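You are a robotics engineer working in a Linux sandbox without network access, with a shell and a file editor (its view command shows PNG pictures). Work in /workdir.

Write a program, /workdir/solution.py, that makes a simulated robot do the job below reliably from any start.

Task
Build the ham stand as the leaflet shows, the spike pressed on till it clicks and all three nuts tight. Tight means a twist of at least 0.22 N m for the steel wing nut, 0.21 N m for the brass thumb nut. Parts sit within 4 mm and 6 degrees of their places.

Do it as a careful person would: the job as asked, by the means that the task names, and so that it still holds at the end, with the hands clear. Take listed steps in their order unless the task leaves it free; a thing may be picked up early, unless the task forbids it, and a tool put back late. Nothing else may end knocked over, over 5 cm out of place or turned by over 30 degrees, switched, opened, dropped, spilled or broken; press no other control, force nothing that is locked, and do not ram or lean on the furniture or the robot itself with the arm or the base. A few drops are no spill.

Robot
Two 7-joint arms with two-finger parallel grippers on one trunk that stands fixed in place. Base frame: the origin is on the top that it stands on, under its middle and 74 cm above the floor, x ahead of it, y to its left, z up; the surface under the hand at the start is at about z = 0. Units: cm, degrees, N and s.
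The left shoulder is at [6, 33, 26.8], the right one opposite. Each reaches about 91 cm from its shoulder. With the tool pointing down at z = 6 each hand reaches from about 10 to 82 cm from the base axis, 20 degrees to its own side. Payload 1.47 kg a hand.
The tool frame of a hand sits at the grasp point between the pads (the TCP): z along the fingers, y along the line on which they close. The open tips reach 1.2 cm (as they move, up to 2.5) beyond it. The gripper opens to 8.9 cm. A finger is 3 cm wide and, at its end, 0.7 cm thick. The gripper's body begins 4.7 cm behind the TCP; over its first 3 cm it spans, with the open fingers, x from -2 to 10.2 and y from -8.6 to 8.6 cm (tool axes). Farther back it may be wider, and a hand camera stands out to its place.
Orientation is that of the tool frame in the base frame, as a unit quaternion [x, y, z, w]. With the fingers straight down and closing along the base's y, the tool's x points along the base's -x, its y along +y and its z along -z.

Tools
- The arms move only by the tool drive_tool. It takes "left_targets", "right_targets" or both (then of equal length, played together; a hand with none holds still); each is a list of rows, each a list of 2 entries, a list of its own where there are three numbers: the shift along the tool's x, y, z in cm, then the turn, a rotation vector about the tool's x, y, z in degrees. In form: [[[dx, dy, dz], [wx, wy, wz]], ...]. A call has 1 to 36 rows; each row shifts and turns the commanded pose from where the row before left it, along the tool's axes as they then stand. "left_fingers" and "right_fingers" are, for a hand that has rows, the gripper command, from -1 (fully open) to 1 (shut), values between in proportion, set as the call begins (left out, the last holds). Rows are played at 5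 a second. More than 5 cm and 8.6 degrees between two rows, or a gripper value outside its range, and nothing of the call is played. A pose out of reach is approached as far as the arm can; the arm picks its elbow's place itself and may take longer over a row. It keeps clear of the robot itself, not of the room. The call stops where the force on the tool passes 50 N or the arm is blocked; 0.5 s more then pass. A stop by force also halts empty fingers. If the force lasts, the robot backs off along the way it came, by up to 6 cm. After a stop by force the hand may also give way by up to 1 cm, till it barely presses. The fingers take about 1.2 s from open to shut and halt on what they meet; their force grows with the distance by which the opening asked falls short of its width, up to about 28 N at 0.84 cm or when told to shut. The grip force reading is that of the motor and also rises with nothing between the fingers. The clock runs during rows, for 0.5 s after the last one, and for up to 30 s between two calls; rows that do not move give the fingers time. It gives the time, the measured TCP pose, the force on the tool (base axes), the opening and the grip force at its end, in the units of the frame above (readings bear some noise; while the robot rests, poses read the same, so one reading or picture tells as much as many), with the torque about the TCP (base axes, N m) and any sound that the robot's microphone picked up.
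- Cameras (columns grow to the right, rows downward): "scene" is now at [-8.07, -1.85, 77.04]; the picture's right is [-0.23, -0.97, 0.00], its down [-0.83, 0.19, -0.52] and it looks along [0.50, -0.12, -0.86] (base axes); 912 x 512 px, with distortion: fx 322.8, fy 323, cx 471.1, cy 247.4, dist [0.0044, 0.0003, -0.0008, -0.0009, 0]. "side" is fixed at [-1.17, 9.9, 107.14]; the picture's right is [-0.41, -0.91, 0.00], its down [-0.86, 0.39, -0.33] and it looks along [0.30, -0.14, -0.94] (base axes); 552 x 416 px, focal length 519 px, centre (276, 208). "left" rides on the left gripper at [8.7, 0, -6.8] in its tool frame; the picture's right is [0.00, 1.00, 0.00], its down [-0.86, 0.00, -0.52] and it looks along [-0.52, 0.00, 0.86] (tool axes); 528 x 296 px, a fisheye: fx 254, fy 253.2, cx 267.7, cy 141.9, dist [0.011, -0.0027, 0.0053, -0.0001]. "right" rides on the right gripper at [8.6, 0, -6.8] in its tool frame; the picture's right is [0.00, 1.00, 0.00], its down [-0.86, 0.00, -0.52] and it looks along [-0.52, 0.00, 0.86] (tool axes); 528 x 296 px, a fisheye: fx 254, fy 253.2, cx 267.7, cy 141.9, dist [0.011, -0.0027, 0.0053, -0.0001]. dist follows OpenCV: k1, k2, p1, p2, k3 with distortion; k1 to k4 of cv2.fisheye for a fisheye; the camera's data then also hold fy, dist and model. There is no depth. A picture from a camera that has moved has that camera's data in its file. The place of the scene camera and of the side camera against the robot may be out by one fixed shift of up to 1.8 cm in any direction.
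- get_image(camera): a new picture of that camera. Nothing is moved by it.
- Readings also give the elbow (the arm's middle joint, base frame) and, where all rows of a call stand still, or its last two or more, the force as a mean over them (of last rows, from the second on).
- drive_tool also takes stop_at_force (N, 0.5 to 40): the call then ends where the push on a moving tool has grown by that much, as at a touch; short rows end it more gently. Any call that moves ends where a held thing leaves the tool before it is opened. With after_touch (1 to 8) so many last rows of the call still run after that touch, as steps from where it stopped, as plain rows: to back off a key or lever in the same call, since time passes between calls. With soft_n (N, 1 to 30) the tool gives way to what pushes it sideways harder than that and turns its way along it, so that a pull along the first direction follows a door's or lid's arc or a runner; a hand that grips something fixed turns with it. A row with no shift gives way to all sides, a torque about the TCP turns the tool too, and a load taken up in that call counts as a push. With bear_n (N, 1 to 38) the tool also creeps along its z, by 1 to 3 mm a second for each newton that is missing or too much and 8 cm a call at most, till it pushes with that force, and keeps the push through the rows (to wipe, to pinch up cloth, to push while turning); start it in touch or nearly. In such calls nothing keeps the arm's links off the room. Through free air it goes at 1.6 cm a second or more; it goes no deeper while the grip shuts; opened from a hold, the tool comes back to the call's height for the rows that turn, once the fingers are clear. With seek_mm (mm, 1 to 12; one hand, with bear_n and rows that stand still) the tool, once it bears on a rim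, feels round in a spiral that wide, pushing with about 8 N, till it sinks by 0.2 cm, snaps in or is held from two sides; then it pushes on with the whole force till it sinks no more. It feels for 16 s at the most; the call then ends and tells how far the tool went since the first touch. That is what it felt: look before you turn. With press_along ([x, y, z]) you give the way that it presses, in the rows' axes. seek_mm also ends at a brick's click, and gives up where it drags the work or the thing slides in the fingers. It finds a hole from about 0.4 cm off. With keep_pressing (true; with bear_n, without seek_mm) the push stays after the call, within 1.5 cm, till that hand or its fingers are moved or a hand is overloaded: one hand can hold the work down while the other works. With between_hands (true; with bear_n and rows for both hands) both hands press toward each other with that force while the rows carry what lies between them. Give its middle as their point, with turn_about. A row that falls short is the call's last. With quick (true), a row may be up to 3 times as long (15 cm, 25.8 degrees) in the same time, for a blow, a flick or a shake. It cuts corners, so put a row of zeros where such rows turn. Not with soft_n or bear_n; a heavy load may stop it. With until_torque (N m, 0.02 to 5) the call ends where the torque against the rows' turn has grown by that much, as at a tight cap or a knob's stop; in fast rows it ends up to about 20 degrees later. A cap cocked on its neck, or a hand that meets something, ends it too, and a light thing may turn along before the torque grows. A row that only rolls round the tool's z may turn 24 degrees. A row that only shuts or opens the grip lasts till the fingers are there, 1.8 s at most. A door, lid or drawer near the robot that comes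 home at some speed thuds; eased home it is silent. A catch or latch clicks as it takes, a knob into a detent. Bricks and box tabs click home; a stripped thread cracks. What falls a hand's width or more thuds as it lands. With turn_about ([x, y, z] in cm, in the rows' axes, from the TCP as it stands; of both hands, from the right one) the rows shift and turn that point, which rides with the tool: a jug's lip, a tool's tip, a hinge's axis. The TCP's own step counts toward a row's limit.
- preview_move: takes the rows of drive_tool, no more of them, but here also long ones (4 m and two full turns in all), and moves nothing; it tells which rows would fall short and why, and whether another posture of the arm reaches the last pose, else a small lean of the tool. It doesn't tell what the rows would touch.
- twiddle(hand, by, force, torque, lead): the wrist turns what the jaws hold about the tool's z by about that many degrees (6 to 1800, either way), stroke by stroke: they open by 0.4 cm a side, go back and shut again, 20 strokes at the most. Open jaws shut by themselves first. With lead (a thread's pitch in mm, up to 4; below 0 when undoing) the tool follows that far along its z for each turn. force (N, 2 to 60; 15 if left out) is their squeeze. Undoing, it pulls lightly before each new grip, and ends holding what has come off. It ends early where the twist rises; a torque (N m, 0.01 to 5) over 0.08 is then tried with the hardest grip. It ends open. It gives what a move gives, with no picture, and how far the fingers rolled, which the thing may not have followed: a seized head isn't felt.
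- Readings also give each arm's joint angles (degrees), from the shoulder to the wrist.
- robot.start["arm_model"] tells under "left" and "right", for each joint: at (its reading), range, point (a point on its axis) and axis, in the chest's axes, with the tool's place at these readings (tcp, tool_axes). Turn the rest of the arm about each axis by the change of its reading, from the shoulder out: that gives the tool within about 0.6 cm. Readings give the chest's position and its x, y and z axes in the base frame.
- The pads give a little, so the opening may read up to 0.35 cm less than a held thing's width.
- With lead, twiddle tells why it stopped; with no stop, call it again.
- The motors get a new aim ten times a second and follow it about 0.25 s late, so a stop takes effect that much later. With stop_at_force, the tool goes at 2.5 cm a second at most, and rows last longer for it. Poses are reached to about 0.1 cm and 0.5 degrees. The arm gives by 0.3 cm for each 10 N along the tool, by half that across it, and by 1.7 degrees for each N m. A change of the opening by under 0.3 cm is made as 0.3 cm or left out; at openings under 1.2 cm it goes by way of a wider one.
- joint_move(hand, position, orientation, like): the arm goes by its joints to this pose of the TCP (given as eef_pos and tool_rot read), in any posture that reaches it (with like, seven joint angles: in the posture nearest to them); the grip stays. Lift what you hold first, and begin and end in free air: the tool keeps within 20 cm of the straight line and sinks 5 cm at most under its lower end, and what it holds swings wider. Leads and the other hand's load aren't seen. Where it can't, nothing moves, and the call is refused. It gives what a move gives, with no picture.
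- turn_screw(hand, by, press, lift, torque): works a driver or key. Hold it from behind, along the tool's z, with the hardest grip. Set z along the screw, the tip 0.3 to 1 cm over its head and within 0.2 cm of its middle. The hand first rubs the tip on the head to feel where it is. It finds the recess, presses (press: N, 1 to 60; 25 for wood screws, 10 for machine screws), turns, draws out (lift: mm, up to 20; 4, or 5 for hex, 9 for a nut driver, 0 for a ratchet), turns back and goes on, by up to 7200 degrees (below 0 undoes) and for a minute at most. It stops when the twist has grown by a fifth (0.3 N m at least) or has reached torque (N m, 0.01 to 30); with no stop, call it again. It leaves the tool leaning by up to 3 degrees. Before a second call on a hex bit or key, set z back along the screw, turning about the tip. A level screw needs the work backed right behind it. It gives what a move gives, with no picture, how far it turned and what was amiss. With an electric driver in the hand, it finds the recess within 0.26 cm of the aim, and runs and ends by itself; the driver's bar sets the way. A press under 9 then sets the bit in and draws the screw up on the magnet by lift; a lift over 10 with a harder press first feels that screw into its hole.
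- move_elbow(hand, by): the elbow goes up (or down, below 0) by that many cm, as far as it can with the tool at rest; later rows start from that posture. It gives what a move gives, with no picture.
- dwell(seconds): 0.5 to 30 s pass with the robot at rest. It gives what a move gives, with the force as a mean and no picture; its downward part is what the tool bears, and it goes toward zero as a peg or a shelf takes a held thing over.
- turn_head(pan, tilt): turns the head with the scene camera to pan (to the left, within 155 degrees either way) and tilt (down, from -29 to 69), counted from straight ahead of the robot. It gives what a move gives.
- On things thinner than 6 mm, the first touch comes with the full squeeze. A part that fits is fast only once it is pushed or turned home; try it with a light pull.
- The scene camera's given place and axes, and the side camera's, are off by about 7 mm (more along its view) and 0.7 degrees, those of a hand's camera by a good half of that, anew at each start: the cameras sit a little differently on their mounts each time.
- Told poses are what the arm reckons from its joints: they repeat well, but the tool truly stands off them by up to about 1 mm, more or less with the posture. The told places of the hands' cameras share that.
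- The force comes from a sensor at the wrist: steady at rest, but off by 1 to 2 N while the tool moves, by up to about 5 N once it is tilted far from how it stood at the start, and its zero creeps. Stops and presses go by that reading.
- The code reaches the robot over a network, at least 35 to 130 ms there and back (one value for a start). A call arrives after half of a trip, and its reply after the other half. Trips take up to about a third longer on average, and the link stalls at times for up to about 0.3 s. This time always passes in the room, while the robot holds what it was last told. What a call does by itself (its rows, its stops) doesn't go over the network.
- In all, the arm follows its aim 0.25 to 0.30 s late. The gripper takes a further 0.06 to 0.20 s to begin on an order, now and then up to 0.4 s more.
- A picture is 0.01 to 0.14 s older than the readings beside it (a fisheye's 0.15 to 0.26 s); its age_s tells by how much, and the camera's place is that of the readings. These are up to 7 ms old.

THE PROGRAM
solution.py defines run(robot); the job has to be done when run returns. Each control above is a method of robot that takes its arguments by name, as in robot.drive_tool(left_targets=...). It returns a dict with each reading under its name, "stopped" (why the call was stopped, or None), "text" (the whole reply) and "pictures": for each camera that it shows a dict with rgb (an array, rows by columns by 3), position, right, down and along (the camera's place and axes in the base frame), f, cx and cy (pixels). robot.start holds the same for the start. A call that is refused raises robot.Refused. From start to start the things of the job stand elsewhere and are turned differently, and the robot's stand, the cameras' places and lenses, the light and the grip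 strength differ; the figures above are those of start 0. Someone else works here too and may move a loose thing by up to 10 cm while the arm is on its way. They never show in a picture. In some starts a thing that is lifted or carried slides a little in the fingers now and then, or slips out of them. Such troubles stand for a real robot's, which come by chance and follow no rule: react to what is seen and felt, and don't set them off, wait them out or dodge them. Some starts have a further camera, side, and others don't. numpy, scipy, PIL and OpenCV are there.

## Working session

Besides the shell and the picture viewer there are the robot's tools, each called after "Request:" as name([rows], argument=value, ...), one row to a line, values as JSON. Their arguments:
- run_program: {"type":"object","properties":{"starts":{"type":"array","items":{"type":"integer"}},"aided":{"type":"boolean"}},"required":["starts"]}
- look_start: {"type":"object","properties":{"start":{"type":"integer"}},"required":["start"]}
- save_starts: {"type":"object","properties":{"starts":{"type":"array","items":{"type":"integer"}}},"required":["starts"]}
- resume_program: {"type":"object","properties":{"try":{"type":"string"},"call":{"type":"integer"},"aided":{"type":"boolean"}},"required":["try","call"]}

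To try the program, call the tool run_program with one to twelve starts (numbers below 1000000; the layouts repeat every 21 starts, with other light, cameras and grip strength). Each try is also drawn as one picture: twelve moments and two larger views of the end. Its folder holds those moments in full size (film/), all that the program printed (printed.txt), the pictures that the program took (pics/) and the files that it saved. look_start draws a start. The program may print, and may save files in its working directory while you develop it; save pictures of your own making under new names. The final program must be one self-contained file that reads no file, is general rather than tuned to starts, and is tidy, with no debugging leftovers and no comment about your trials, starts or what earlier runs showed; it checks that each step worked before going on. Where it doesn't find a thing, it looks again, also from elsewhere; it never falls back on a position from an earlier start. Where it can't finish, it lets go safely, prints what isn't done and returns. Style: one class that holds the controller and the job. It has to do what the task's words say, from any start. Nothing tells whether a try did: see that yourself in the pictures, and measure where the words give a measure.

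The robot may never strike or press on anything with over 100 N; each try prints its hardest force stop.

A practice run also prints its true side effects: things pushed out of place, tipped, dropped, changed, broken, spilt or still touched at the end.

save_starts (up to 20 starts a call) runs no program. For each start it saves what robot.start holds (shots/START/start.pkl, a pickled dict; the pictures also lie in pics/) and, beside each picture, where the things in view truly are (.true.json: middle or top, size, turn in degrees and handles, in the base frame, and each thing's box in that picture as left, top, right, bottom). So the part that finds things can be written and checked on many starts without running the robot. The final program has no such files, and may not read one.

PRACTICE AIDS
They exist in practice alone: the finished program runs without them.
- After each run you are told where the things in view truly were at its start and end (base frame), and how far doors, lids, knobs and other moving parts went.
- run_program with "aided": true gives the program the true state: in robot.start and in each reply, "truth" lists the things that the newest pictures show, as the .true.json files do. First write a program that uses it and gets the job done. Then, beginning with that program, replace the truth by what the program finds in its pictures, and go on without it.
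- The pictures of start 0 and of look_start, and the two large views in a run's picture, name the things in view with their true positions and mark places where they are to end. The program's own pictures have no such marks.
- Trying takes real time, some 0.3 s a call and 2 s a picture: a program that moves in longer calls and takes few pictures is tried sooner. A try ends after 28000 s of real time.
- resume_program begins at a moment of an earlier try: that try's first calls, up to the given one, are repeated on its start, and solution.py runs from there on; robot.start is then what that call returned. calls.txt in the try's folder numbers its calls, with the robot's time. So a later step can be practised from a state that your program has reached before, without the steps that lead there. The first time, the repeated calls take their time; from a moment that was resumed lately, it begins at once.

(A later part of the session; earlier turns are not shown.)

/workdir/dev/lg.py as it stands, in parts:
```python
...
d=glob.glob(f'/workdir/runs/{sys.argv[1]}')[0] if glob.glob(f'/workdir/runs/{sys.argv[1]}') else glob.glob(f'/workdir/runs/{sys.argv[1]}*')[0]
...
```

Request:
run_program(starts=[35,36,37,38,39,40,41,42])

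```text
start 35: the program ran to its end; ended at 1876 s after 1117 calls; force stops 1, the hardest at 50 N; side effects: none; picture: runs/030_start35/film.png
truly, at the start (base frame, cm): ham stand board middle [29.3, -25.0, 2.2], turned -91.0 degrees; wooden upright middle [45.7, -53.3, 12.2], turned -13.0 degrees; dark brace middle [39.2, -56.6, 4.6], turned -110.0 degrees; steel spacer middle [17.8, -64.9, 2.2], turned 103.0 degrees; dark brace middle [24.9, -65.8, 4.6], turned -109.0 degrees; steel spacer middle [32.5, -73.9, 2.2], turned -65.0 degrees; hoof saddle middle [44.5, -23.8, 1.5], turned 156.0 degrees; clamp bar middle [50.2, 10.3, 0.8], turned 14.0 degrees; red drip cup middle [10.6, 19.6, 1.7], turned -168.0 degrees; black cradle middle [17.2, 5.8, 2.3], turned 19.0 degrees; steel wing nut middle [30.7, -51.4, 0.9], turned -132.0 degrees; steel wing nut middle [30.6, -61.7, 0.9], turned 8.0 degrees; brass thumb nut middle [41.5, -4.5, 0.9], turned 160.0 degrees; blunt spike middle [32.5, 2.1, 0.8], turned 17.0 degrees; leaflet middle [61.6, -18.6, 13.3], turned -90.0 degrees
truly, at the end (base frame, cm): ham stand board middle [29.3, -25.0, 2.2], turned -91.0 degrees; wooden upright middle [29.1, -37.5, 13.4], turned -92.0 degrees; dark brace middle [29.2, -33.3, 6.1], turned 89.0 degrees; steel spacer middle [24.8, -37.4, 21.5], turned 155.0 degrees; dark brace middle [29.0, -41.8, 6.1], turned -91.0 degrees; steel spacer middle [33.4, -37.6, 21.5], turned 102.0 degrees; hoof saddle middle [29.1, -37.5, 19.6], turned 89.0 degrees; clamp bar middle [29.1, -37.6, 23.7], turned 89.0 degrees; red drip cup middle [29.4, -23.9, 2.8], turned -90.0 degrees; black cradle middle [29.5, -11.7, 5.4], turned -91.0 degrees; steel wing nut middle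 [24.8, -37.4, 25.7], turned 61.0 degrees; steel wing nut middle [33.4, -37.7, 25.7], turned 47.0 degrees; brass thumb nut middle [29.5, -15.8, 4.4], turned 80.0 degrees; blunt spike middle [29.6, -8.5, 5.1], turned -140.0 degrees; leaflet middle [61.6, -18.6, 13.3], turned -90.0 degrees
survey: spacer? 0.0 0
Setback: the brass thumb nut has left the fingers.
  @ 201
Setback: the upright has left the fingers.
  @ 430
Setback: the wing nut has left the fingers.
  @ 669
Setback: the wing nut lies otherwise than it seemed.
  @ 688
Setback: the wing nut has left the fingers.
  @ 934
The ham stand is built.
done 13 cpu 212 t 1875.6 calls 1117

start 36: the program ran to its end; ended at 1817 s after 1051 calls; force stops 0; side effects: none; picture: runs/030_start36/film.png
truly, at the start (base frame, cm): ham stand board middle [27.2, -10.0, 2.2], turned -90.0 degrees; wooden upright middle [41.6, -42.5, 12.2], turned 5.0 degrees; dark brace middle [30.2, -42.9, 4.6], turned -95.0 degrees; steel spacer middle [25.5, -39.8, 2.2], turned 88.0 degrees; dark brace middle [36.0, -50.0, 4.6], turned -82.0 degrees; steel spacer middle [42.8, -31.7, 2.2], turned 145.0 degrees; hoof saddle middle [21.3, 32.9, 1.5], turned 143.0 degrees; clamp bar middle [41.7, -9.5, 0.8], turned -134.0 degrees; red drip cup middle [10.0, 9.6, 1.7], turned -40.0 degrees; black cradle middle [37.7, 20.2, 2.3], turned 70.0 degrees; steel wing nut middle [16.1, -15.0, 0.9], turned -93.0 degrees; steel wing nut middle [39.6, -22.6, 0.9], turned 88.0 degrees; brass thumb nut middle [56.9, 20.6, 0.9], turned 42.0 degrees; blunt spike middle [53.2, 33.4, 0.8], turned 113.0 degrees; leaflet middle [59.2, -11.3, 13.3], turned -91.0 degrees
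truly, at the end (base frame, cm): ham stand board middle [27.2, -10.0, 2.2], turned -90.0 degrees; wooden upright middle [27.2, -22.5, 13.4], turned -91.0 degrees; dark brace middle [27.2, -18.2, 6.1], turned 90.0 degrees; steel spacer middle [22.8, -22.4, 21.5], turned 104.0 degrees; dark brace middle [27.2, -26.8, 6.1], turned -90.0 degrees; steel spacer middle [31.5, -22.6, 21.5], turned -65.0 degrees; hoof saddle middle [27.2, -22.5, 19.6], turned 89.0 degrees; clamp bar middle [27.2, -22.4, 23.7], turned -91.0 degrees; red drip cup middle [27.2, -9.0, 2.8], turned 90.0 degrees; black cradle middle [27.2, 3.3, 5.4], turned -90.0 degrees; steel wing nut middle [22.9, -22.5, 25.7], turned 105.0 degrees; steel wing nut middle [31.5, -22.6, 25.7], turned 0.0 degrees; brass thumb nut middle [27.2, -0.8, 4.4], turned -34.0 degrees; blunt spike middle [27.2, 6.5, 5.1], turned 63.0 degrees; leaflet middle [59.2, -11.3, 13.3], turned -91.0 degrees
Setback: the brass thumb nut has left the fingers.
  @ 179
Setback: the drip cup is no longer where it was.
  @ 364
Setback: the wing nut does not go onto its seat.
  @ 909
The ham stand is built.
done 13 cpu 225 t 1816.6 calls 1051

start 37: the program ran to its end; ended at 1693 s after 962 calls; force stops 0; side effects: none; picture: runs/030_start37/film.png
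truly, at the start (base frame, cm): ham stand board middle [27.7, 25.7, 2.2], turned -90.0 degrees; wooden upright middle [41.5, 6.7, 12.2], turned 19.0 degrees; dark brace middle [31.4, 0.1, 4.6], turned -83.0 degrees; steel spacer middle [5.6, 12.9, 2.2], turned -11.0 degrees; dark brace middle [39.0, -15.9, 4.6], turned -63.0 degrees; steel spacer middle [57.8, -2.6, 2.2], turned -138.0 degrees; hoof saddle middle [14.4, 56.1, 1.5], turned 168.0 degrees; clamp bar middle [63.5, 57.3, 0.8], turned 86.0 degrees; red drip cup middle [37.7, 73.1, 1.7], turned -30.0 degrees; black cradle middle [29.8, 57.7, 2.3], turned 95.0 degrees; steel wing nut middle [14.0, 20.1, 0.9], turned 128.0 degrees; steel wing nut middle [29.5, -23.8, 0.9], turned 32.0 degrees; brass thumb nut middle [58.1, 51.5, 0.9], turned 15.0 degrees; blunt spike middle [11.7, 65.1, 0.8], turned -24.0 degrees; leaflet middle [59.9, 23.9, 13.3], turned -101.0 degrees
truly, at the end (base frame, cm): ham stand board middle [27.5, 25.8, 2.2], turned -89.0 degrees; wooden upright middle [27.6, 13.3, 13.4], turned 90.0 degrees; dark brace middle [27.7, 17.5, 6.1], turned 91.0 degrees; steel spacer middle [23.4, 13.3, 21.5], turned 32.0 degrees; dark brace middle [27.7, 9.0, 6.1], turned -90.0 degrees; steel spacer middle [32.0, 13.3, 21.5], turned -65.0 degrees; hoof saddle middle [27.6, 13.3, 19.6], turned 90.0 degrees; clamp bar middle [27.7, 13.3, 23.7], turned -90.0 degrees; red drip cup middle [27.5, 26.9, 2.8], turned 91.0 degrees; black cradle middle [27.4, 39.1, 5.4], turned -89.0 degrees; steel wing nut middle [23.3, 13.3, 25.7], turned 165.0 degrees; steel wing nut middle [31.9, 13.3, 25.7], turned 77.0 degrees; brass thumb nut middle [27.5, 35.0, 4.4], turned -9.0 degrees; blunt spike middle [27.4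, 42.3, 5.1], turned -141.0 degrees; leaflet middle [59.9, 23.9, 13.3], turned -101.0 degrees; letter tile middle [36.0, -87.3, 4.2], turned -90.0 degrees
Setback: the spike has left the fingers.
  @ 126
Setback: the wing nut has left the fingers.
  @ 827
The ham stand is built.
done 13 cpu 168 t 1693.3 calls 962

start 38: the program ran to its end; ended at 2090 s after 1395 calls; force stops 0; side effects: ham tube on the floor; picture: runs/030_start38/film.png
truly, at the start (base frame, cm): ham stand board middle [38.2, 36.8, 2.2], turned 125.0 degrees; wooden upright middle [31.7, -0.8, 12.2], turned -30.0 degrees; dark brace middle [16.4, 4.3, 4.6], turned -141.0 degrees; steel spacer middle [9.4, 11.5, 2.2], turned -2.0 degrees; dark brace middle [23.8, 4.5, 4.6], turned -142.0 degrees; steel spacer middle [19.6, 35.0, 2.2], turned -150.0 degrees; hoof saddle middle [60.7, 39.8, 1.5], turned -121.0 degrees; clamp bar middle [79.5, 25.0, 0.8], turned 52.0 degrees; red drip cup middle [73.7, 41.3, 1.7], turned -95.0 degrees; black cradle middle [52.1, 61.4, 2.3], turned 150.0 degrees; steel wing nut middle [23.4, 15.8, 0.9], turned 29.0 degrees; steel wing nut middle [25.8, 24.0, 0.9], turned -90.0 degrees; brass thumb nut middle [67.7, 62.2, 0.9], turned -130.0 degrees; blunt spike middle [74.0, 53.6, 0.8], turned -51.0 degrees; leaflet middle [54.0, -5.1, 13.3], turned -142.0 degrees
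truly, at the end (base frame, cm): ham stand board middle [38.2, 36.9, 2.2], turned 125.0 degrees; wooden upright middle [31.1, 47.2, 13.4], turned -56.0 degrees; dark brace middle [28.6, 50.6, 6.1], turned 125.0 degrees; steel spacer middle [90.9, 42.6, -73.2], turned 95.0 degrees; dark brace middle [33.5, 43.7, 6.1], turned -55.0 degrees; steel spacer middle [26.8, 46.0, 21.5], turned -1.0 degrees; hoof saddle middle [31.1, 47.2, 19.6], turned -55.0 degrees; clamp bar middle [79.5, 25.0, 0.8], turned 52.0 degrees; red drip cup middle [39.0, 36.0, 2.8], turned -55.0 degrees; black cradle middle [45.8, 25.9, 5.4], turned 125.0 degrees; steel wing nut middle [23.4, 15.8, 0.9], turned 29.0 degrees; steel wing nut middle [25.8, 24.0, 0.9], turned -90.0 degrees; brass thumb nut middle [43.4, 29.3, 4.4], turned -37.0 degrees; blunt spike middle [47.6, 23.3, 5.1], turned -117.0 degrees
Setback: the spike has left the fingers.
  @ 163
Setback: the drip cup does not go onto its seat.
  @ 433
Setback: the drip cup has left the fingers.
  @ 462
Setback: the spacer does not sit in its place.
  @ 703
Setback: the spacer has left the fingers.
  @ 742
Setback: the spacer does not sit in its place.
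  @ 825
Setback: no spacer is to be seen.
  @ 956
Setback: no spacer is to be seen.
  @ 1067
Setback: no spacer is to be seen.
  @ 1175
Setback: no spacer is to be seen.
  @ 1278
Setback: no spacer is to be seen.
  @ 1395
EXC (9, 'no spacer is to be seen')
done 9 cpu 282 t 2089.6 calls 1395

start 39: the program ran to its end; ended at 1417 s after 814 calls; force stops 0; side effects: none; picture: runs/030_start39/film.png
truly, at the start (base frame, cm): ham stand board middle [27.2, -25.0, 2.2], turned -90.0 degrees; wooden upright middle [39.7, -58.1, 12.2], turned -19.0 degrees; dark brace middle [29.6, -54.7, 4.6], turned -121.0 degrees; steel spacer middle [39.1, -22.4, 2.2], turned 168.0 degrees; dark brace middle [31.0, -63.2, 4.6], turned -60.0 degrees; steel spacer middle [12.9, -62.6, 2.2], turned -41.0 degrees; hoof saddle middle [42.7, -3.7, 1.5], turned 76.0 degrees; clamp bar middle [37.2, 18.4, 0.8], turned -71.0 degrees; red drip cup middle [14.1, 7.3, 1.7], turned -165.0 degrees; black cradle middle [28.5, 5.1, 2.3], turned 90.0 degrees; steel wing nut middle [42.6, -38.7, 0.9], turned -23.0 degrees; steel wing nut middle [22.6, -52.2, 0.9], turned 54.0 degrees; brass thumb nut middle [6.1, -12.3, 0.9], turned -171.0 degrees; blunt spike middle [26.9, 18.1, 0.8], turned -127.0 degrees; leaflet middle [62.5, -24.7, 13.3], turned -86.0 degrees
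truly, at the end (base frame, cm): ham stand board middle [27.2, -25.0, 2.2], turned -90.0 degrees; wooden upright middle [27.2, -37.5, 13.4], turned -91.0 degrees; dark brace middle [27.2, -33.3, 6.1], turned 90.0 degrees; steel spacer middle [22.9, -37.5, 21.5], turned 51.0 degrees; dark brace middle [27.2, -41.8, 6.1], turned -90.0 degrees; steel spacer middle [31.5, -37.6, 21.5], turned 15.0 degrees; hoof saddle middle [27.2, -37.5, 19.6], turned 90.0 degrees; clamp bar middle [27.2, -37.6, 23.7], turned -91.0 degrees; red drip cup middle [27.3, -24.0, 2.8], turned 89.0 degrees; black cradle middle [27.3, -11.7, 5.4], turned -90.0 degrees; steel wing nut middle [31.5, -37.6, 25.7], turned -60.0 degrees; steel wing nut middle [22.9, -37.5, 25.7], turned 75.0 degrees; brass thumb nut middle [27.2, -15.8, 4.4], turned -135.0 degrees; blunt spike middle [27.2, -8.5, 5.1], turned -13.0 degrees; leaflet middle [62.5, -24.7, 13.3], turned -86.0 degrees
Setback: the clamp bar is no longer where it was.
  @ 493
The ham stand is built.
done 13 cpu 101 t 1417.4 calls 814

start 40: the program ran to its end; ended at 1566 s after 840 calls; force stops 0; side effects: none; picture: runs/030_start40/film.png
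truly, at the start (base frame, cm): ham stand board middle [23.5, -10.3, 2.2], turned -89.0 degrees; wooden upright middle [42.8, -35.2, 12.2], turned 10.0 degrees; dark brace middle [34.3, -30.8, 4.6], turned -95.0 degrees; steel spacer middle [30.0, -41.7, 2.2], turned 180.0 degrees; dark brace middle [36.9, -45.5, 4.6], turned -90.0 degrees; steel spacer middle [49.6, -39.1, 2.2], turned 64.0 degrees; hoof saddle middle [47.7, 24.0, 1.5], turned -97.0 degrees; clamp bar middle [49.8, 33.7, 0.8], turned -139.0 degrees; red drip cup middle [33.8, 35.4, 1.7], turned 159.0 degrees; black cradle middle [20.5, 25.6, 2.3], turned 94.0 degrees; steel wing nut middle [40.9, -22.1, 0.9], turned -178.0 degrees; steel wing nut middle [11.0, -45.5, 0.9], turned -116.0 degrees; brass thumb nut middle [24.3, 38.7, 0.9], turned -118.0 degrees; blunt spike middle [43.6, 5.8, 0.8], turned 170.0 degrees; leaflet middle [60.6, -6.5, 13.3], turned -97.0 degrees
truly, at the end (base frame, cm): ham stand board middle [23.6, -10.2, 2.2], turned -89.0 degrees; wooden upright middle [23.8, -22.7, 13.4], turned -90.0 degrees; dark brace middle [23.7, -18.5, 6.1], turned 91.0 degrees; steel spacer middle [19.5, -22.8, 21.5], turned -151.0 degrees; dark brace middle [23.9, -27.0, 6.1], turned -89.0 degrees; steel spacer middle [28.0, -22.7, 21.5], turned 130.0 degrees; hoof saddle middle [23.8, -22.7, 19.6], turned -89.0 degrees; clamp bar middle [23.7, -22.7, 23.7], turned -89.0 degrees; red drip cup middle [23.4, -9.1, 2.8], turned 91.0 degrees; black cradle middle [23.3, 3.1, 5.4], turned -89.0 degrees; steel wing nut middle [19.5, -22.8, 25.7], turned 135.0 degrees; steel wing nut middle [28.1, -22.7, 25.7], turned -107.0 degrees; brass thumb nut middle [23.4, -1.0, 4.4], turned 150.0 degrees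; blunt spike middle [23.2, 6.3, 5.1], turned -66.0 degrees; leaflet middle [60.6, -6.5, 13.3], turned -97.0 degrees
Setback: the right arm finds no clear way.
  @ 703
Setback: the right arm finds no clear way.
  @ 706
Setback: the right arm finds no clear way.
  @ 707
Setback: the right arm finds no clear way.
  @ 708
The ham stand is built.
done 13 cpu 239 t 1565.5 calls 840

start 41: the program ran to its end; ended at 1583 s after 867 calls; force stops 0; side effects: none; picture: runs/030_start41/film.png
truly, at the start (base frame, cm): ham stand board middle [27.8, 24.3, 2.2], turned -90.0 degrees; wooden upright middle [40.0, -8.9, 12.2], turned 11.0 degrees; dark brace middle [29.9, -7.8, 4.6], turned -82.0 degrees; steel spacer middle [41.3, 30.3, 2.2], turned -98.0 degrees; dark brace middle [31.5, -15.3, 4.6], turned -94.0 degrees; steel spacer middle [40.6, 10.2, 2.2], turned 179.0 degrees; hoof saddle middle [42.5, 50.9, 1.5], turned -109.0 degrees; clamp bar middle [45.6, 67.2, 0.8], turned -144.0 degrees; red drip cup middle [23.8, 73.8, 1.7], turned 0.0 degrees; black cradle middle [3.2, 52.8, 2.3], turned -139.0 degrees; steel wing nut middle [9.9, 14.1, 0.9], turned 101.0 degrees; steel wing nut middle [55.9, -3.6, 0.9], turned -67.0 degrees; brass thumb nut middle [31.6, 62.2, 0.9], turned 97.0 degrees; blunt spike middle [45.3, 36.3, 0.8], turned 98.0 degrees; leaflet middle [61.6, 22.2, 13.3], turned -95.0 degrees
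truly, at the end (base frame, cm): ham stand board middle [27.8, 24.1, 2.2], turned -90.0 degrees; wooden upright middle [27.9, 11.6, 13.4], turned -91.0 degrees; dark brace middle [27.8, 15.9, 6.1], turned 90.0 degrees; steel spacer middle [32.2, 11.6, 21.5], turned -23.0 degrees; dark brace middle [27.8, 7.3, 6.1], turned -90.0 degrees; steel spacer middle [23.6, 11.6, 21.5], turned -3.0 degrees; hoof saddle middle [27.9, 11.5, 19.6], turned 89.0 degrees; clamp bar middle [27.9, 11.5, 23.7], turned -90.0 degrees; red drip cup middle [28.0, 25.2, 2.8], turned -90.0 degrees; black cradle middle [27.8, 37.5, 5.4], turned -90.0 degrees; steel wing nut middle [23.6, 11.6, 25.7], turned -8.0 degrees; steel wing nut middle [32.2, 11.6, 25.7], turned -80.0 degrees; brass thumb nut middle [27.8, 33.3, 4.4], turned 138.0 degrees; blunt spike middle [27.8, 40.6, 5.1], turned -117.0 degrees; leaflet middle [61.6, 22.2, 13.3], turned -95.0 degrees
The ham stand is built.
done 13 cpu 126 t 1582.5 calls 867

start 42: the program ran to its end; ended at 1644 s after 933 calls; force stops 0; side effects: none; picture: runs/030_start42/film.png
truly, at the start (base frame, cm): ham stand board middle [27.6, -13.5, 2.2], turned -93.0 degrees; wooden upright middle [42.4, -47.9, 12.2], turned 22.0 degrees; dark brace middle [32.4, -40.3, 4.6], turned -115.0 degrees; steel spacer middle [43.2, -10.1, 2.2], turned -20.0 degrees; dark brace middle [26.6, -50.1, 4.6], turned -101.0 degrees; steel spacer middle [46.7, -19.5, 2.2], turned -93.0 degrees; hoof saddle middle [45.3, 12.4, 1.5], turned -90.0 degrees; clamp bar middle [49.0, 20.0, 0.8], turned 59.0 degrees; red drip cup middle [28.4, 39.4, 1.7], turned 144.0 degrees; black cradle middle [28.5, 15.1, 2.3], turned 90.0 degrees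; steel wing nut middle [20.8, -39.6, 0.9], turned -94.0 degrees; steel wing nut middle [11.7, -24.1, 0.9], turned -103.0 degrees; brass thumb nut middle [17.1, 17.1, 0.9], turned -95.0 degrees; blunt spike middle [45.5, -3.5, 0.8], turned 79.0 degrees; leaflet middle [61.8, -14.9, 13.3], turned -98.0 degrees
truly, at the end (base frame, cm): ham stand board middle [27.6, -13.6, 2.2], turned -93.0 degrees; wooden upright middle [27.1, -26.0, 13.4], turned 87.0 degrees; dark brace middle [27.3, -21.8, 6.1], turned 87.0 degrees; steel spacer middle [31.4, -26.2, 21.5], turned -10.0 degrees; dark brace middle [26.9, -30.3, 6.1], turned -93.0 degrees; steel spacer middle [22.8, -25.7, 21.5], turned -56.0 degrees; hoof saddle middle [27.1, -26.1, 19.6], turned -93.0 degrees; clamp bar middle [27.2, -26.1, 23.7], turned 87.0 degrees; red drip cup middle [27.6, -12.5, 2.8], turned -92.0 degrees; black cradle middle [28.2, -0.2, 5.4], turned -92.0 degrees; steel wing nut middle [22.8, -25.8, 25.7], turned -89.0 degrees; steel wing nut middle [31.4, -26.3, 25.7], turned 90.0 degrees; brass thumb nut middle [28.0, -4.4, 4.4], turned 53.0 degrees; blunt spike middle [28.3, 2.9, 5.1], turned -30.0 degrees; leaflet middle [61.8, -14.9, 13.3], turned -98.0 degrees
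Setback: the cradle is no longer where it was.
  @ 85
Setback: the right arm finds no clear way.
  @ 661
The ham stand is built.
done 13 cpu 173 t 1644.3 calls 933
```

```bash
cd /workdir/dev; cat lg.py; grep -n "#" ../runs/030_start38/log.txt | awk -F: '$1>0' | grep -n "" >/dev/null; python3 lg.py 030_start38 640 900 d | cut -c1-170
```

```text
# lg.py run from to [mode]: compact log
import sys,re,glob
d=glob.glob(f'/workdir/runs/{sys.argv[1]}')[0] if glob.glob(f'/workdir/runs/{sys.argv[1]}') else glob.glob(f'/workdir/runs/{sys.argv[1]}*')[0]
a,b=int(sys.argv[2]),int(sys.argv[3]); mode=sys.argv[4] if len(sys.argv)>4 else 'a'
n=0
for l in open(d+'/log.txt'):
    l=l.rstrip()
    if l[:1].isdigit():
        n=int(l.split()[0])
        if not a<=n<=b: continue
        if mode=='d' and not ('stopped' in l or 'heard' in l or 'REFUSED' in l or 'reach' in l): continue
        if ' dwell ' in l and l.endswith('[]'): continue
        if 'get_image' in l: print(n,'pic',l.split("'")[3][0]) if mode=='a' else 0; continue
        l=re.sub(r"\{'hand': '(\w)\w+', 'position.*\} ->",r'\1',l)
        l=l.replace('drive_tool','D').replace('joint_move','J').replace("_targets'",'').replace("'",'').replace('0.0,','0,').replace('0.0]','0]').replace(', ',' ').replace('stop_at_force','saf').replace('[0 0 0]','0').replace('-0 ','0 ')
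        print(l[:260])
    elif a<=n<=b and l.startswith("   #"): print(f' {n}#',re.sub(r'\s+',' ',l[4:])[:200])
642 t=None preview_move {left: 5x[[0.74 0 1.62] [0 0 0]]} -> None None None None [every row is in reach]
 644#  held spacer 0.90 [ 0.03 0.02 -0.03] [-0.08 0.07 -0. ]
 644#  confirm board 0.90 [0.82 0.21] [-1.1 1.26 -0.02] [-0.01 -0.02 -0.08]
 644#  upright 0.38 [ 0.12 -0.17 0. ] [ 0. 0.05 -0.09]
 647#  held spacer 0.92 [ 0.03 0.02 -0.02] [0.04 0.09 0. ]
 647#  confirm board 0.87 [0.73 0.18] [ 0.43 -0.6 -0.01] [ 0.01 -0. -0.07]
 647#  upright 0.30 [0.1 0. 0.01] [ 0.01 -0. 0.04]
 648#  aimed [-0.03 -0.08 6.68] [-0.01 0.25 0.06] F[-1.6 0.1 -0.3]
 650#  sunk [ 0. -0.04 6.09] [-0.11 -0.34 0.09] F[-1.8 -0.5 4.4]
 653#  held spacer 0.94 [-0. 0.03 -0.03] [-0.09 -0.04 -0. ]
 653#  confirm board 0.93 [0.77 0.17] [-0.44 0.61 -0.02] [ 0. -0.01 0.04]
 653#  upright 0.35 [ 0.14 -0.12 -0. ] [-0.01 0.06 -0.14]
 654#  aimed [-0. -0.07 6.73] [-0.3 -0.33 0.1 ] F[-0.8 0. -0.5]
 655#  sunk [ 0.04 0.09 -0.09] [ 0.2 -1.16 -0.16] F[-2.1 0. 7.9]
 655#  [cp in8 call 655]
 659#  seated spacer 0.85 [ 0.01 -0.01 -0.04] [-0.59 -0.04 0. ]
 659#  [cp done8 call 659]
 659#  plan spacer left True 2.5 1.8 [33.67 50.92 19.32] 0.0
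664 t=None preview_move {left: 4x[[0 0.01 1.76] [0 0 -0]]} -> None None None None [every row is in reach]
 666#  confirm spacer 0.91 [0.7 1. ] [0.01 0.06 0.02] [0.09 0.03 0. ]
 669#  confirm spacer 0.91 [0.69 1. ] [-0.03 0.01 0.03] [0.08 0.02 0. ]
 671#  gripped 1.75 1.8 28.0 [-0.7 0.1 0.1]
 674#  held spacer 0.79 [-0.01 0.03 -0.03] [ 0.03 0.09 -0. ]
678 t=None preview_move {left: 5x[[-0.17 0.01 1.77] [0 0 0]]} -> None None None None [every row is in reach]
 680#  held spacer 0.93 [-0.01 -0.01 -0.04] [ 0.17 -0.04 0. ]
 680#  confirm board 0.77 [0.9 0.21] [-0.07 0.39 -0.01] [-0.01 0.01 0.16]
 680#  upright 0.20 [ 0.01 -0.02 0. ] [0.02 0. 0.02]
 683#  held spacer 0.96 [-0.04 -0.05 -0.05] [ 0.18 -0.08 0.01]
 683#  confirm board 0.77 [0.79 0.17] [ 0. 0.04 -0.01] [-0.01 0. -0. ]
 683#  upright 0.26 [0.01 0.02 0.01] [ 0. -0.01 -0.02]
 684#  aimed [-0.09 -0.05 6.67] [ 0.2 0.06 -0.23] F[-1. -0.1 -0.4]
 686#  sunk [-0.11 0.09 -0.02] [ 0.51 -0.04 -0.37] F[-1.3 -0.2 4.4]
 686#  [cp in9 call 686]
687 t=1096.5 D {left: 1x[0 0] left_fingers: 0.2350956130483689} -> [33.38 51.6 24.08] [-1.2 0 -0.3] [0.01 -0.19 0.01] 3.37 [heard: thud]
 690#  seated spacer 0.18 [ 0.15 0.11 -0.03] [0.6 0.3 0.03]
 703#  seated spacer 0.31 [ 0.12 0.17 -0.25] [ 0.79 -0.27 0.07]
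 703#  SETBACK the spacer does not sit in its place
 716#  on seat spacer 4 0.34 [-0.24 -0.11 0.37] 3.6990290024141754
 728#  found spacer 0.66 [28.73 68.75 0.9 ] [ 1. -0. 0.] 0.0
 728#  plan spacer left False 6.4 1.8 [58. 60. 0.] 0.0
731 t=None preview_move {left: 4x[[0 0 1.75] [0 0 -0]]} -> None None None None [every row is in reach]
 733#  confirm spacer 0.88 [0.98 1. ] [-0.01 0.13 -0.01] [-0.11 0.05 -0. ]
 736#  confirm spacer 0.88 [0.98 1. ] [-0. 0.05 -0.02] [-0.13 0.05 -0. ]
 738#  gripped 1.68 1.8 28.7 [-1. 0.1 0.8]
 741#  held spacer 0.86 [0.04 0.04 0.02] [-0.16 -0.06 -0. ]
742 t=1177.1 J l [39.8 68.59 8.27] [-0.6 -0.4 -0.1] [0.05 -0.1 0.06] 0.0 [stopped (left hand): the held thing left the tool]
 742#  DROP spacer [40.84 65.61 5.25]
 742#  SETBACK the spacer has left the fingers
 758#  found spacer 0.79 [46.22 68.01 0.9 ] [ 1. -0. 0.] 0.0
 758#  plan spacer left False 7.6 1.8 [57.73 60.27 0.16] 10.0
761 t=None preview_move {left: 4x[[0.01 -0.01 1.75] 0]} -> None None None None [every row is in reach]
 763#  confirm spacer 0.72 [1. 1.] [ 0.06 -0.11 -0.01] [ 0.89 -0.02 -0. ]
 766#  confirm spacer 0.83 [0.99 1. ] [-0.01 0. -0.01] [-0.18 -0.04 0. ]
 768#  gripped 1.68 1.8 27.8 [-1.3 -0.2 0.7]
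 771#  held spacer 0.98 [0.02 0.02 0.01] [ 0. -0.11 -0. ]
775 t=None preview_move {left: 3x[[-1.57 0 0.57] [0 0 0]]} -> None None None None [every row is in reach]
 777#  held spacer 1.00 [-0.07 -0. -0.05] [-0.05 -0.29 -0. ]
779 t=1234.2 D {left: 23x[[-0.09 0 0.03] 0] saf: 2} -> [56.83 61.26 4.09] [-1.1 0.3 0.9] [0.07 0.01 0.08] 1.68 [stopped in row 10 (left hand): the force on the tool chang
 779#  set down -0.060902604822661355
 783#  confirm spacer 0.84 [0.74 1. ] [-0.02 0.03 -0. ] [ 0.04 -0.02 0. ]
 783#  plan spacer left True 0.3 1.8 [33.41 51.51 19.32] 0.0
787 t=None preview_move {left: 4x[[-0.01 0 1.77] [0 0 -0]]} -> None None None None [every row is in reach]
 789#  confirm spacer 0.83 [0.55 1. ] [ 0.14 -0.01 0.01] [ 0.03 0.02 -0. ]
 792#  confirm spacer 0.81 [0.62 1. ] [ 0.01 -0.03 0.04] [ 0.01 -0. -0. ]
 794#  gripped 1.75 1.8 28.0 [-1.1 0.2 -0.1]
 797#  held spacer 0.96 [ 0.01 -0. -0.03] [ 0.22 -0.05 -0. ]
800 t=None preview_move {left: 5x[[0 0.01 1.76] [0 0 -0]]} -> None None None None [every row is in reach]
 802#  held spacer 0.98 [-0.02 0.02 -0.05] [ 0.01 -0.1 0. ]
 802#  confirm board 0.78 [0.74 0.3 ] [-0.25 0.14 -0.01] [-0. 0. -0.13]
 802#  upright 0.29 [-0.02 0.09 0.01] [-0.04 0.01 -0.21]
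 805#  held spacer 0.91 [ 0.01 0.03 -0.04] [-0.07 -0.08 0. ]
 805#  confirm board 0.52 [0.66 0.28] [ 0.28 -0.33 -0.01] [-0. 0.02 0.02]
 805#  upright 0.30 [-0.06 0.17 -0. ] [-0.02 -0.01 -0.07]
 806#  aimed [ 0.01 -0.05 6.6 ] [-0.18 -0.04 -0.02] F[-0.9 0.3 -0.5]
 808#  sunk [-0.02 0.04 0.02] [ 0.07 -0.03 -0.02] F[-0.7 0.5 3.1]
 808#  [cp in9 call 808]
809 t=1275.4 D {left: 1x[0 0] left_fingers: 0.2350956130483689} -> [33.42 51.39 23.72] [-0.7 0.3 -0.2] [-0.04 -0.13 0] 3.4 [heard: thud thud]
810 t=1277.0 D {left: 5x[[0 0 -1.4] 0]} -> [33.42 51.4 30.68] [-0.7 0.2 -0.3] [-0.03 -0.1 -0.01] 3.4 [heard: thud thud thud thud]
 812#  seated spacer 0.40 [-0.25 0.02 1.97] [-2.82 0.87 -0.04]
 825#  seated spacer 0.33 [0.4 0.02 0.08] [ 1.64 -1.06 -0.1 ]
 825#  SETBACK the spacer does not sit in its place
 838#  on seat spacer 4 0.32 [0.52 0.09 1.28] 7.381503812722528
 850#  found spacer 0.42 [26.95 44.31 22.46] [0.58 0. 0.81] 20.1
 897#  found spacer 0.28 [80.94 22.82 3.2 ] [0.69 0. 0.72] 1.0
```

```bash
cd /workdir/dev; python3 lg.py 030_start38 0 644 d | grep -E "board|upright |SETBACK|cp done|aimed|sunk" | cut -c1-120 | tail -62; cat ov.py | head -40
```

```text
 363#  [cp done2 call 363]
 383#  confirm board 0.99 [0.8 0.2] [-0.02 0.03 -0.01] [-0. 0.01 -0.1 ]
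 386#  confirm board 0.94 [0.97 0.16] [ 0.03 -0. 0. ] [-0. 0.01 -0.01]
 387#  aimed [ 0.08 -0.01 2.27] [ 0.31 0.07 -0.01] F[-0.5 -0.4 -0.8]
 389#  sunk [0.12 0.04 0.9 ] [ 0.05 0.32 -0.07] F[-1.1 -0.2 3.8]
 392#  confirm board 1.00 [0.95 0.15] [ 0. -0.01 -0.03] [0. 0. 0.01]
 393#  aimed [-0.01 -0.03 2.37] [-0.06 -0.02 -0.25] F[-1. 0. -0.7]
 395#  sunk [-0.05 0. 0.87] [ 0.03 0.55 -0.35] F[-1.5 -1.2 8.6]
 398#  confirm board 0.96 [0.87 0.16] [-0.01 0. -0.03] [ 0. 0.01 -0.03]
 399#  aimed [-0.18 0.01 2.4 ] [-0.12 0.03 0.22] F[-0.7 0. -0.5]
 401#  sunk [-0.18 0. 0.87] [ 0.02 0.75 -0.03] F[-0.4 1.3 7. ]
 404#  confirm board 0.95 [0.9 0.15] [ 0.01 0. -0.03] [ 0. -0. 0.06]
 405#  aimed [ 0.12 -0.05 2.36] [ 0.15 -0.28 0.33] F[-1.1 0.1 -0.7]
 407#  sunk [0.05 0.05 0.89] [-0.05 -0.38 0.17] F[-2.6 0.3 7.8]
 410#  confirm board 0.98 [0.97 0.16] [-0.03 0. -0.02] [-0.01 0.01 -0.01]
 411#  aimed [ 0. -0.11 2.37] [-0.19 0.25 0.33] F[-0.9 -0.1 -0.4]
 413#  sunk [-0.07 -0.26 1.77] [-1.2 -0.28 -0.03] F[-1.6 -0.8 8.1]
 416#  confirm board 0.94 [0.91 0.16] [ 0.02 0. -0.02] [ 0.01 -0.01 -0.05]
 417#  aimed [0.06 0.05 2.37] [-0.08 0.03 0.23] F[-1.2 0.1 -1.2]
 419#  sunk [-0.01 0.05 0.94] [-0.2 1. 0.13] F[-2.1 1.2 9.4]
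 422#  confirm board 0.97 [0.96 0.14] [ 0.01 0. -0.02] [ 0.02 -0. 0.03]
 423#  aimed [-0.28 0.09 2.33] [0.04 0.31 0.07] F[-0.7 0.1 -0.4]
 425#  sunk [-0.28 0.04 0.91] [-0.28 0.92 0.07] F[-0.6 -0.7 6.3]
 428#  confirm board 0.96 [0.95 0.15] [-0.02 0. -0.03] [ 0. -0. 0.01]
 429#  aimed [0.39 0.06 2.34] [-0.2 -0.04 0.13] F[-1. 0.2 -0.4]
 432#  sunk [ 0.18 -0.04 1.01] [ 0.13 -1.42 0.39] F[-1.9 -0.6 8.3]
 433#  SETBACK the drip cup does not go onto its seat
 462#  SETBACK the drip cup has left the fingers
 495#  confirm board 0.99 [0.98 0.27] [ 0.01 -0.01 -0.05] [-0.01 -0.01 0.02]
 498#  confirm board 1.00 [0.89 0.23] [-0.03 0.02 -0.04] [ 0. -0.03 -0.01]
 499#  aimed [ 0.06 -0.09 2.31] [-0.09 -0.12 0.33] F[-1.2 -0.1 -0.3]
 500#  sunk [ 0.05 -0.03 0.1 ] [-0.09 -0.12 0.33] F[-0.9 -0.3 -0.4]
 504#  [cp done3 call 504]
 504#  plan upright left True 0.2 2.8 [31.02 47.25 1.31] 0.0
 512#  confirm upright 0.89 [0.93 1. ] [-0.23 0.38 -0.01] [ 0.2 0. -0.39]
 515#  confirm upright 0.86 [0.86 1. ] [0.04 0.02 0.01] [ 0.16 -0.02 0.07]
 520#  held upright 0.84 [-0.02 -0.01 -0.05] [-0.02 0.1 0.07]
 526#  held upright 0.69 [ 0.01 -0.01 -0.01] [ 0.04 -0.07 0.19]
 526#  confirm board 0.88 [0.93 0.6 ] [-0.01 0.04 -0.04] [0.02 0.06 0.07]
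 529#  held upright 0.65 [-0.02 -0.05 -0.04] [-0.07 0.21 0.1 ]
 529#  confirm board 0.84 [0.93 0.57] [ 0.02 -0.03 -0.05] [-0.02 0.03 0.03]
 530#  aimed [ 0.07 -0. 2.05] [ 0.23 -0.21 -0.35] F[-0.9 0. -3.3]
 531#  sunk [ 0.03 -0.07 -0.01] [ 0.09 -0.28 -0.35] F[-1.7 -0.5 0.5]
 535#  seated upright 0.84 [-0.07 -0.05 -0.04] [-0.14 0.06 -0.26]
 535#  [cp done4 call 535]
 555#  confirm board 0.97 [1. 0.21] [ 0.04 -0.01 -0.06] [ 0.01 -0.01 -0.17]
 558#  confirm board 0.94 [0.94 0.2 ] [ 0.02 -0.06 -0.04] [ 0.01 -0.01 -0.02]
 559#  aimed [-0.01 0.02 1.83] [ 0.21 -0.17 0.16] F[-1. -0.1 0.3]
 560#  sunk [-0. -0.01 -0.09] [ 0.16 -0.32 0.15] F[-1.6 -0.5 3.7]
 564#  [cp done5 call 564]
 585#  confirm board 0.98 [1. 0.29] [-0.1 -0.01 -0.01] [0.01 0.03 0.02]
 588#  confirm board 0.99 [0.99 0.27] [ 0.03 0.02 -0.03] [0.07 0.03 0.05]
 589#  aimed [-0.01 -0.01 1.85] [-0.27 -0.02 -0.04] F[-1.3 0.7 0.2]
 590#  sunk [ 0.01 -0. -0.15] [-0.21 -0.12 -0.05] F[-2.2 -2.4 7.1]
 594#  [cp done6 call 594]
 613#  confirm board 0.78 [0.97 0.51] [ 0.01 0.12 -0.04] [ 0.01 -0.11 0.1 ]
 613#  upright 0.87 [-0.07 -0. -0.01] [ 0.05 0.19 -0.09]
 617#  aimed [ 0.03 -0.02 7.88] [-0.22 -0.31 0.03] F[-0.8 -0.1 0.3]
 619#  sunk [0.06 0.01 0.04] [ 0.14 -0.31 0.03] F[-0.6 0.2 2.8]
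 623#  [cp done7 call 623]
 644#  confirm board 0.90 [0.82 0.21] [-1.1 1.26 -0.02] [-0.01 -0.02 -0.08]
 644#  upright 0.38 [ 0.12 -0.17 0. ] [ 0. 0.05 -0.09]
# ov.py out cols scale crop(y0,y1,x0,x1 in the turned picture)|- draw(0/1) run n1 n2 ...
from off import *
def load(d,n):
    p,rd,st=pickle.load(open(f'{d}/v{int(n):04d}.pkl','rb'))
    j=offline('/workdir/runs/006_start0')
    for t,x in zip(j.things,st['things']):
        vars(t).update({k:v for k,v in x.items() if k not in('kind','shape')}); t.host=None if x['host'] is None else j.things[x['host']]
    j.mounts,j.calibrated,j.table,j.arms=st['mounts'],st['calibrated'],st['table'],st['arms']
    j.robot.p=p; j.readings.update(rd); j.settled=True
    return j,j.look(min(HANDS,key=lambda h:np.linalg.norm(np.array(rd[h+'_eef_pos'])-p['position'])))
def draw(j,v,sc,things=None,on=True):
    im=cv2.resize(np.ascontiguousarray(v.lens['rgb'][...,::-1]),None,fx=sc,fy=sc,interpolation=cv2.INTER_CUBIC)
    for t in (things or j.things) if on else ():
        if t.pose is None: continue
        at=j.tool(t.hand)@t.grip if t.hand else t.pose
        c=j.open_edges(v,t,at)
        for u in j.project(v,carry(at,t.shape.points[c])) if len(c) else (): cv2.circle(im,tuple(((u+.5)*sc-.5).round().astype(int)),0 if sc<2.5 else 1,(0,0,255) if t.hand else (0,255,0),-1)
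    return np.ascontiguousarray(im[::-1,::-1])
def sheet(ims,cols,out):
    while len(ims)%cols: ims.append(np.zeros_like(ims[0]))
    cv2.imwrite(out,np.vstack([np.hstack(ims[i:i+cols]) for i in range(0,len(ims),cols)]))
if __name__=='__main__':
    out,cols,sc,crop,on,d=sys.argv[1:7]; sc=float(sc); ims=[]
    d=glob.glob(f'/workdir/runs/{d}*')[0]
    for n in sys.argv[7:]:
        j,v=load(d,n); im=draw(j,v,sc,on=on=='1')
        if crop!='-': y0,y1,x0,x1=[int(a*sc) for a in eval(crop)]; im=np.ascontiguousarray(im[y0:y1,x0:x1])
        cv2.putText(im,n,(5,20),0,0.6,(0,255,255),2); ims.append(im)
    sheet(ims,int(cols),'/workdir/tmp/'+out)
```

```bash
cd /workdir/dev; for s in 35 36 37 38 39 40 41 42; do echo "== $s"; python3 lg.py 030_start$s 0 2000 d | grep -E "# +upright [0-9]" | awk '{printf "%s ", $3}'; echo;  python3 lg.py 030_start$s 0 2000 d | grep -E "confirm board" | python3 -c "
import sys,re,numpy as np
o=[]
for l in sys.stdin:
    g=re.findall(r'\[([^\]]*)\]',l); d=np.array(g[1].split(),float); e=l.split()[3]
    if np.hypot(*d[:2])>.25 or float(e)<.7: o.append(f'{l.split()[0]}{e}/{np.hypot(*d[:2]):.2f}')
print(' '.join(o))"; done
```

```text
== 35
0.82 0.67 0.60 0.81 0.77 0.78 0.69 0.75 0.84 0.73 0.74 0.85 0.85 0.83 0.79 0.83 0.84 0.84 

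== 36
0.81 0.72 0.75 0.65 0.68 0.66 0.64 0.65 0.80 0.82 0.67 0.69 0.78 0.86 0.91 0.99 0.94 0.85 0.87 0.71 0.83 0.82 0.75 0.91 0.93 0.95 0.92 0.91 0.97 
637#0.93/0.54 643#0.90/0.43
== 37
0.59 0.60 0.60 0.84 0.86 0.84 0.89 0.58 0.41 0.73 0.67 0.75 1.00 0.71 0.58 0.48 0.45 0.45 0.57 0.50 

== 38
0.87 0.38 0.30 0.35 0.20 0.26 0.29 0.30 
644#0.90/1.67 647#0.87/0.74 653#0.93/0.75 680#0.77/0.40 802#0.78/0.29 805#0.52/0.43
== 39
0.47 0.64 0.79 0.92 0.80 0.72 0.78 0.82 0.74 0.81 0.65 0.68 0.81 0.86 0.72 0.89 0.74 0.84 

== 40
0.87 0.83 0.83 0.79 0.84 0.83 0.82 0.90 0.96 0.95 0.91 0.93 0.86 0.78 0.86 0.88 0.79 0.84 

== 41
0.78 0.94 0.86 0.88 0.90 0.94 0.57 0.71 0.71 0.63 0.68 0.59 0.58 0.88 0.36 0.47 0.83 1.00 0.65 0.75 0.69 0.77 0.69 0.68 0.72 0.55 

== 42
0.94 0.78 0.81 0.82 0.79 0.86 0.89 0.72 0.78 0.83 0.79 0.80 0.77 0.90 0.86 0.75 0.74 0.75 0.82 
```

```bash
cd /workdir/dev; python3 ov.py a.png 2 1.5 - 1 030_start38 644 680 386 498
```

```text
(no output)
```

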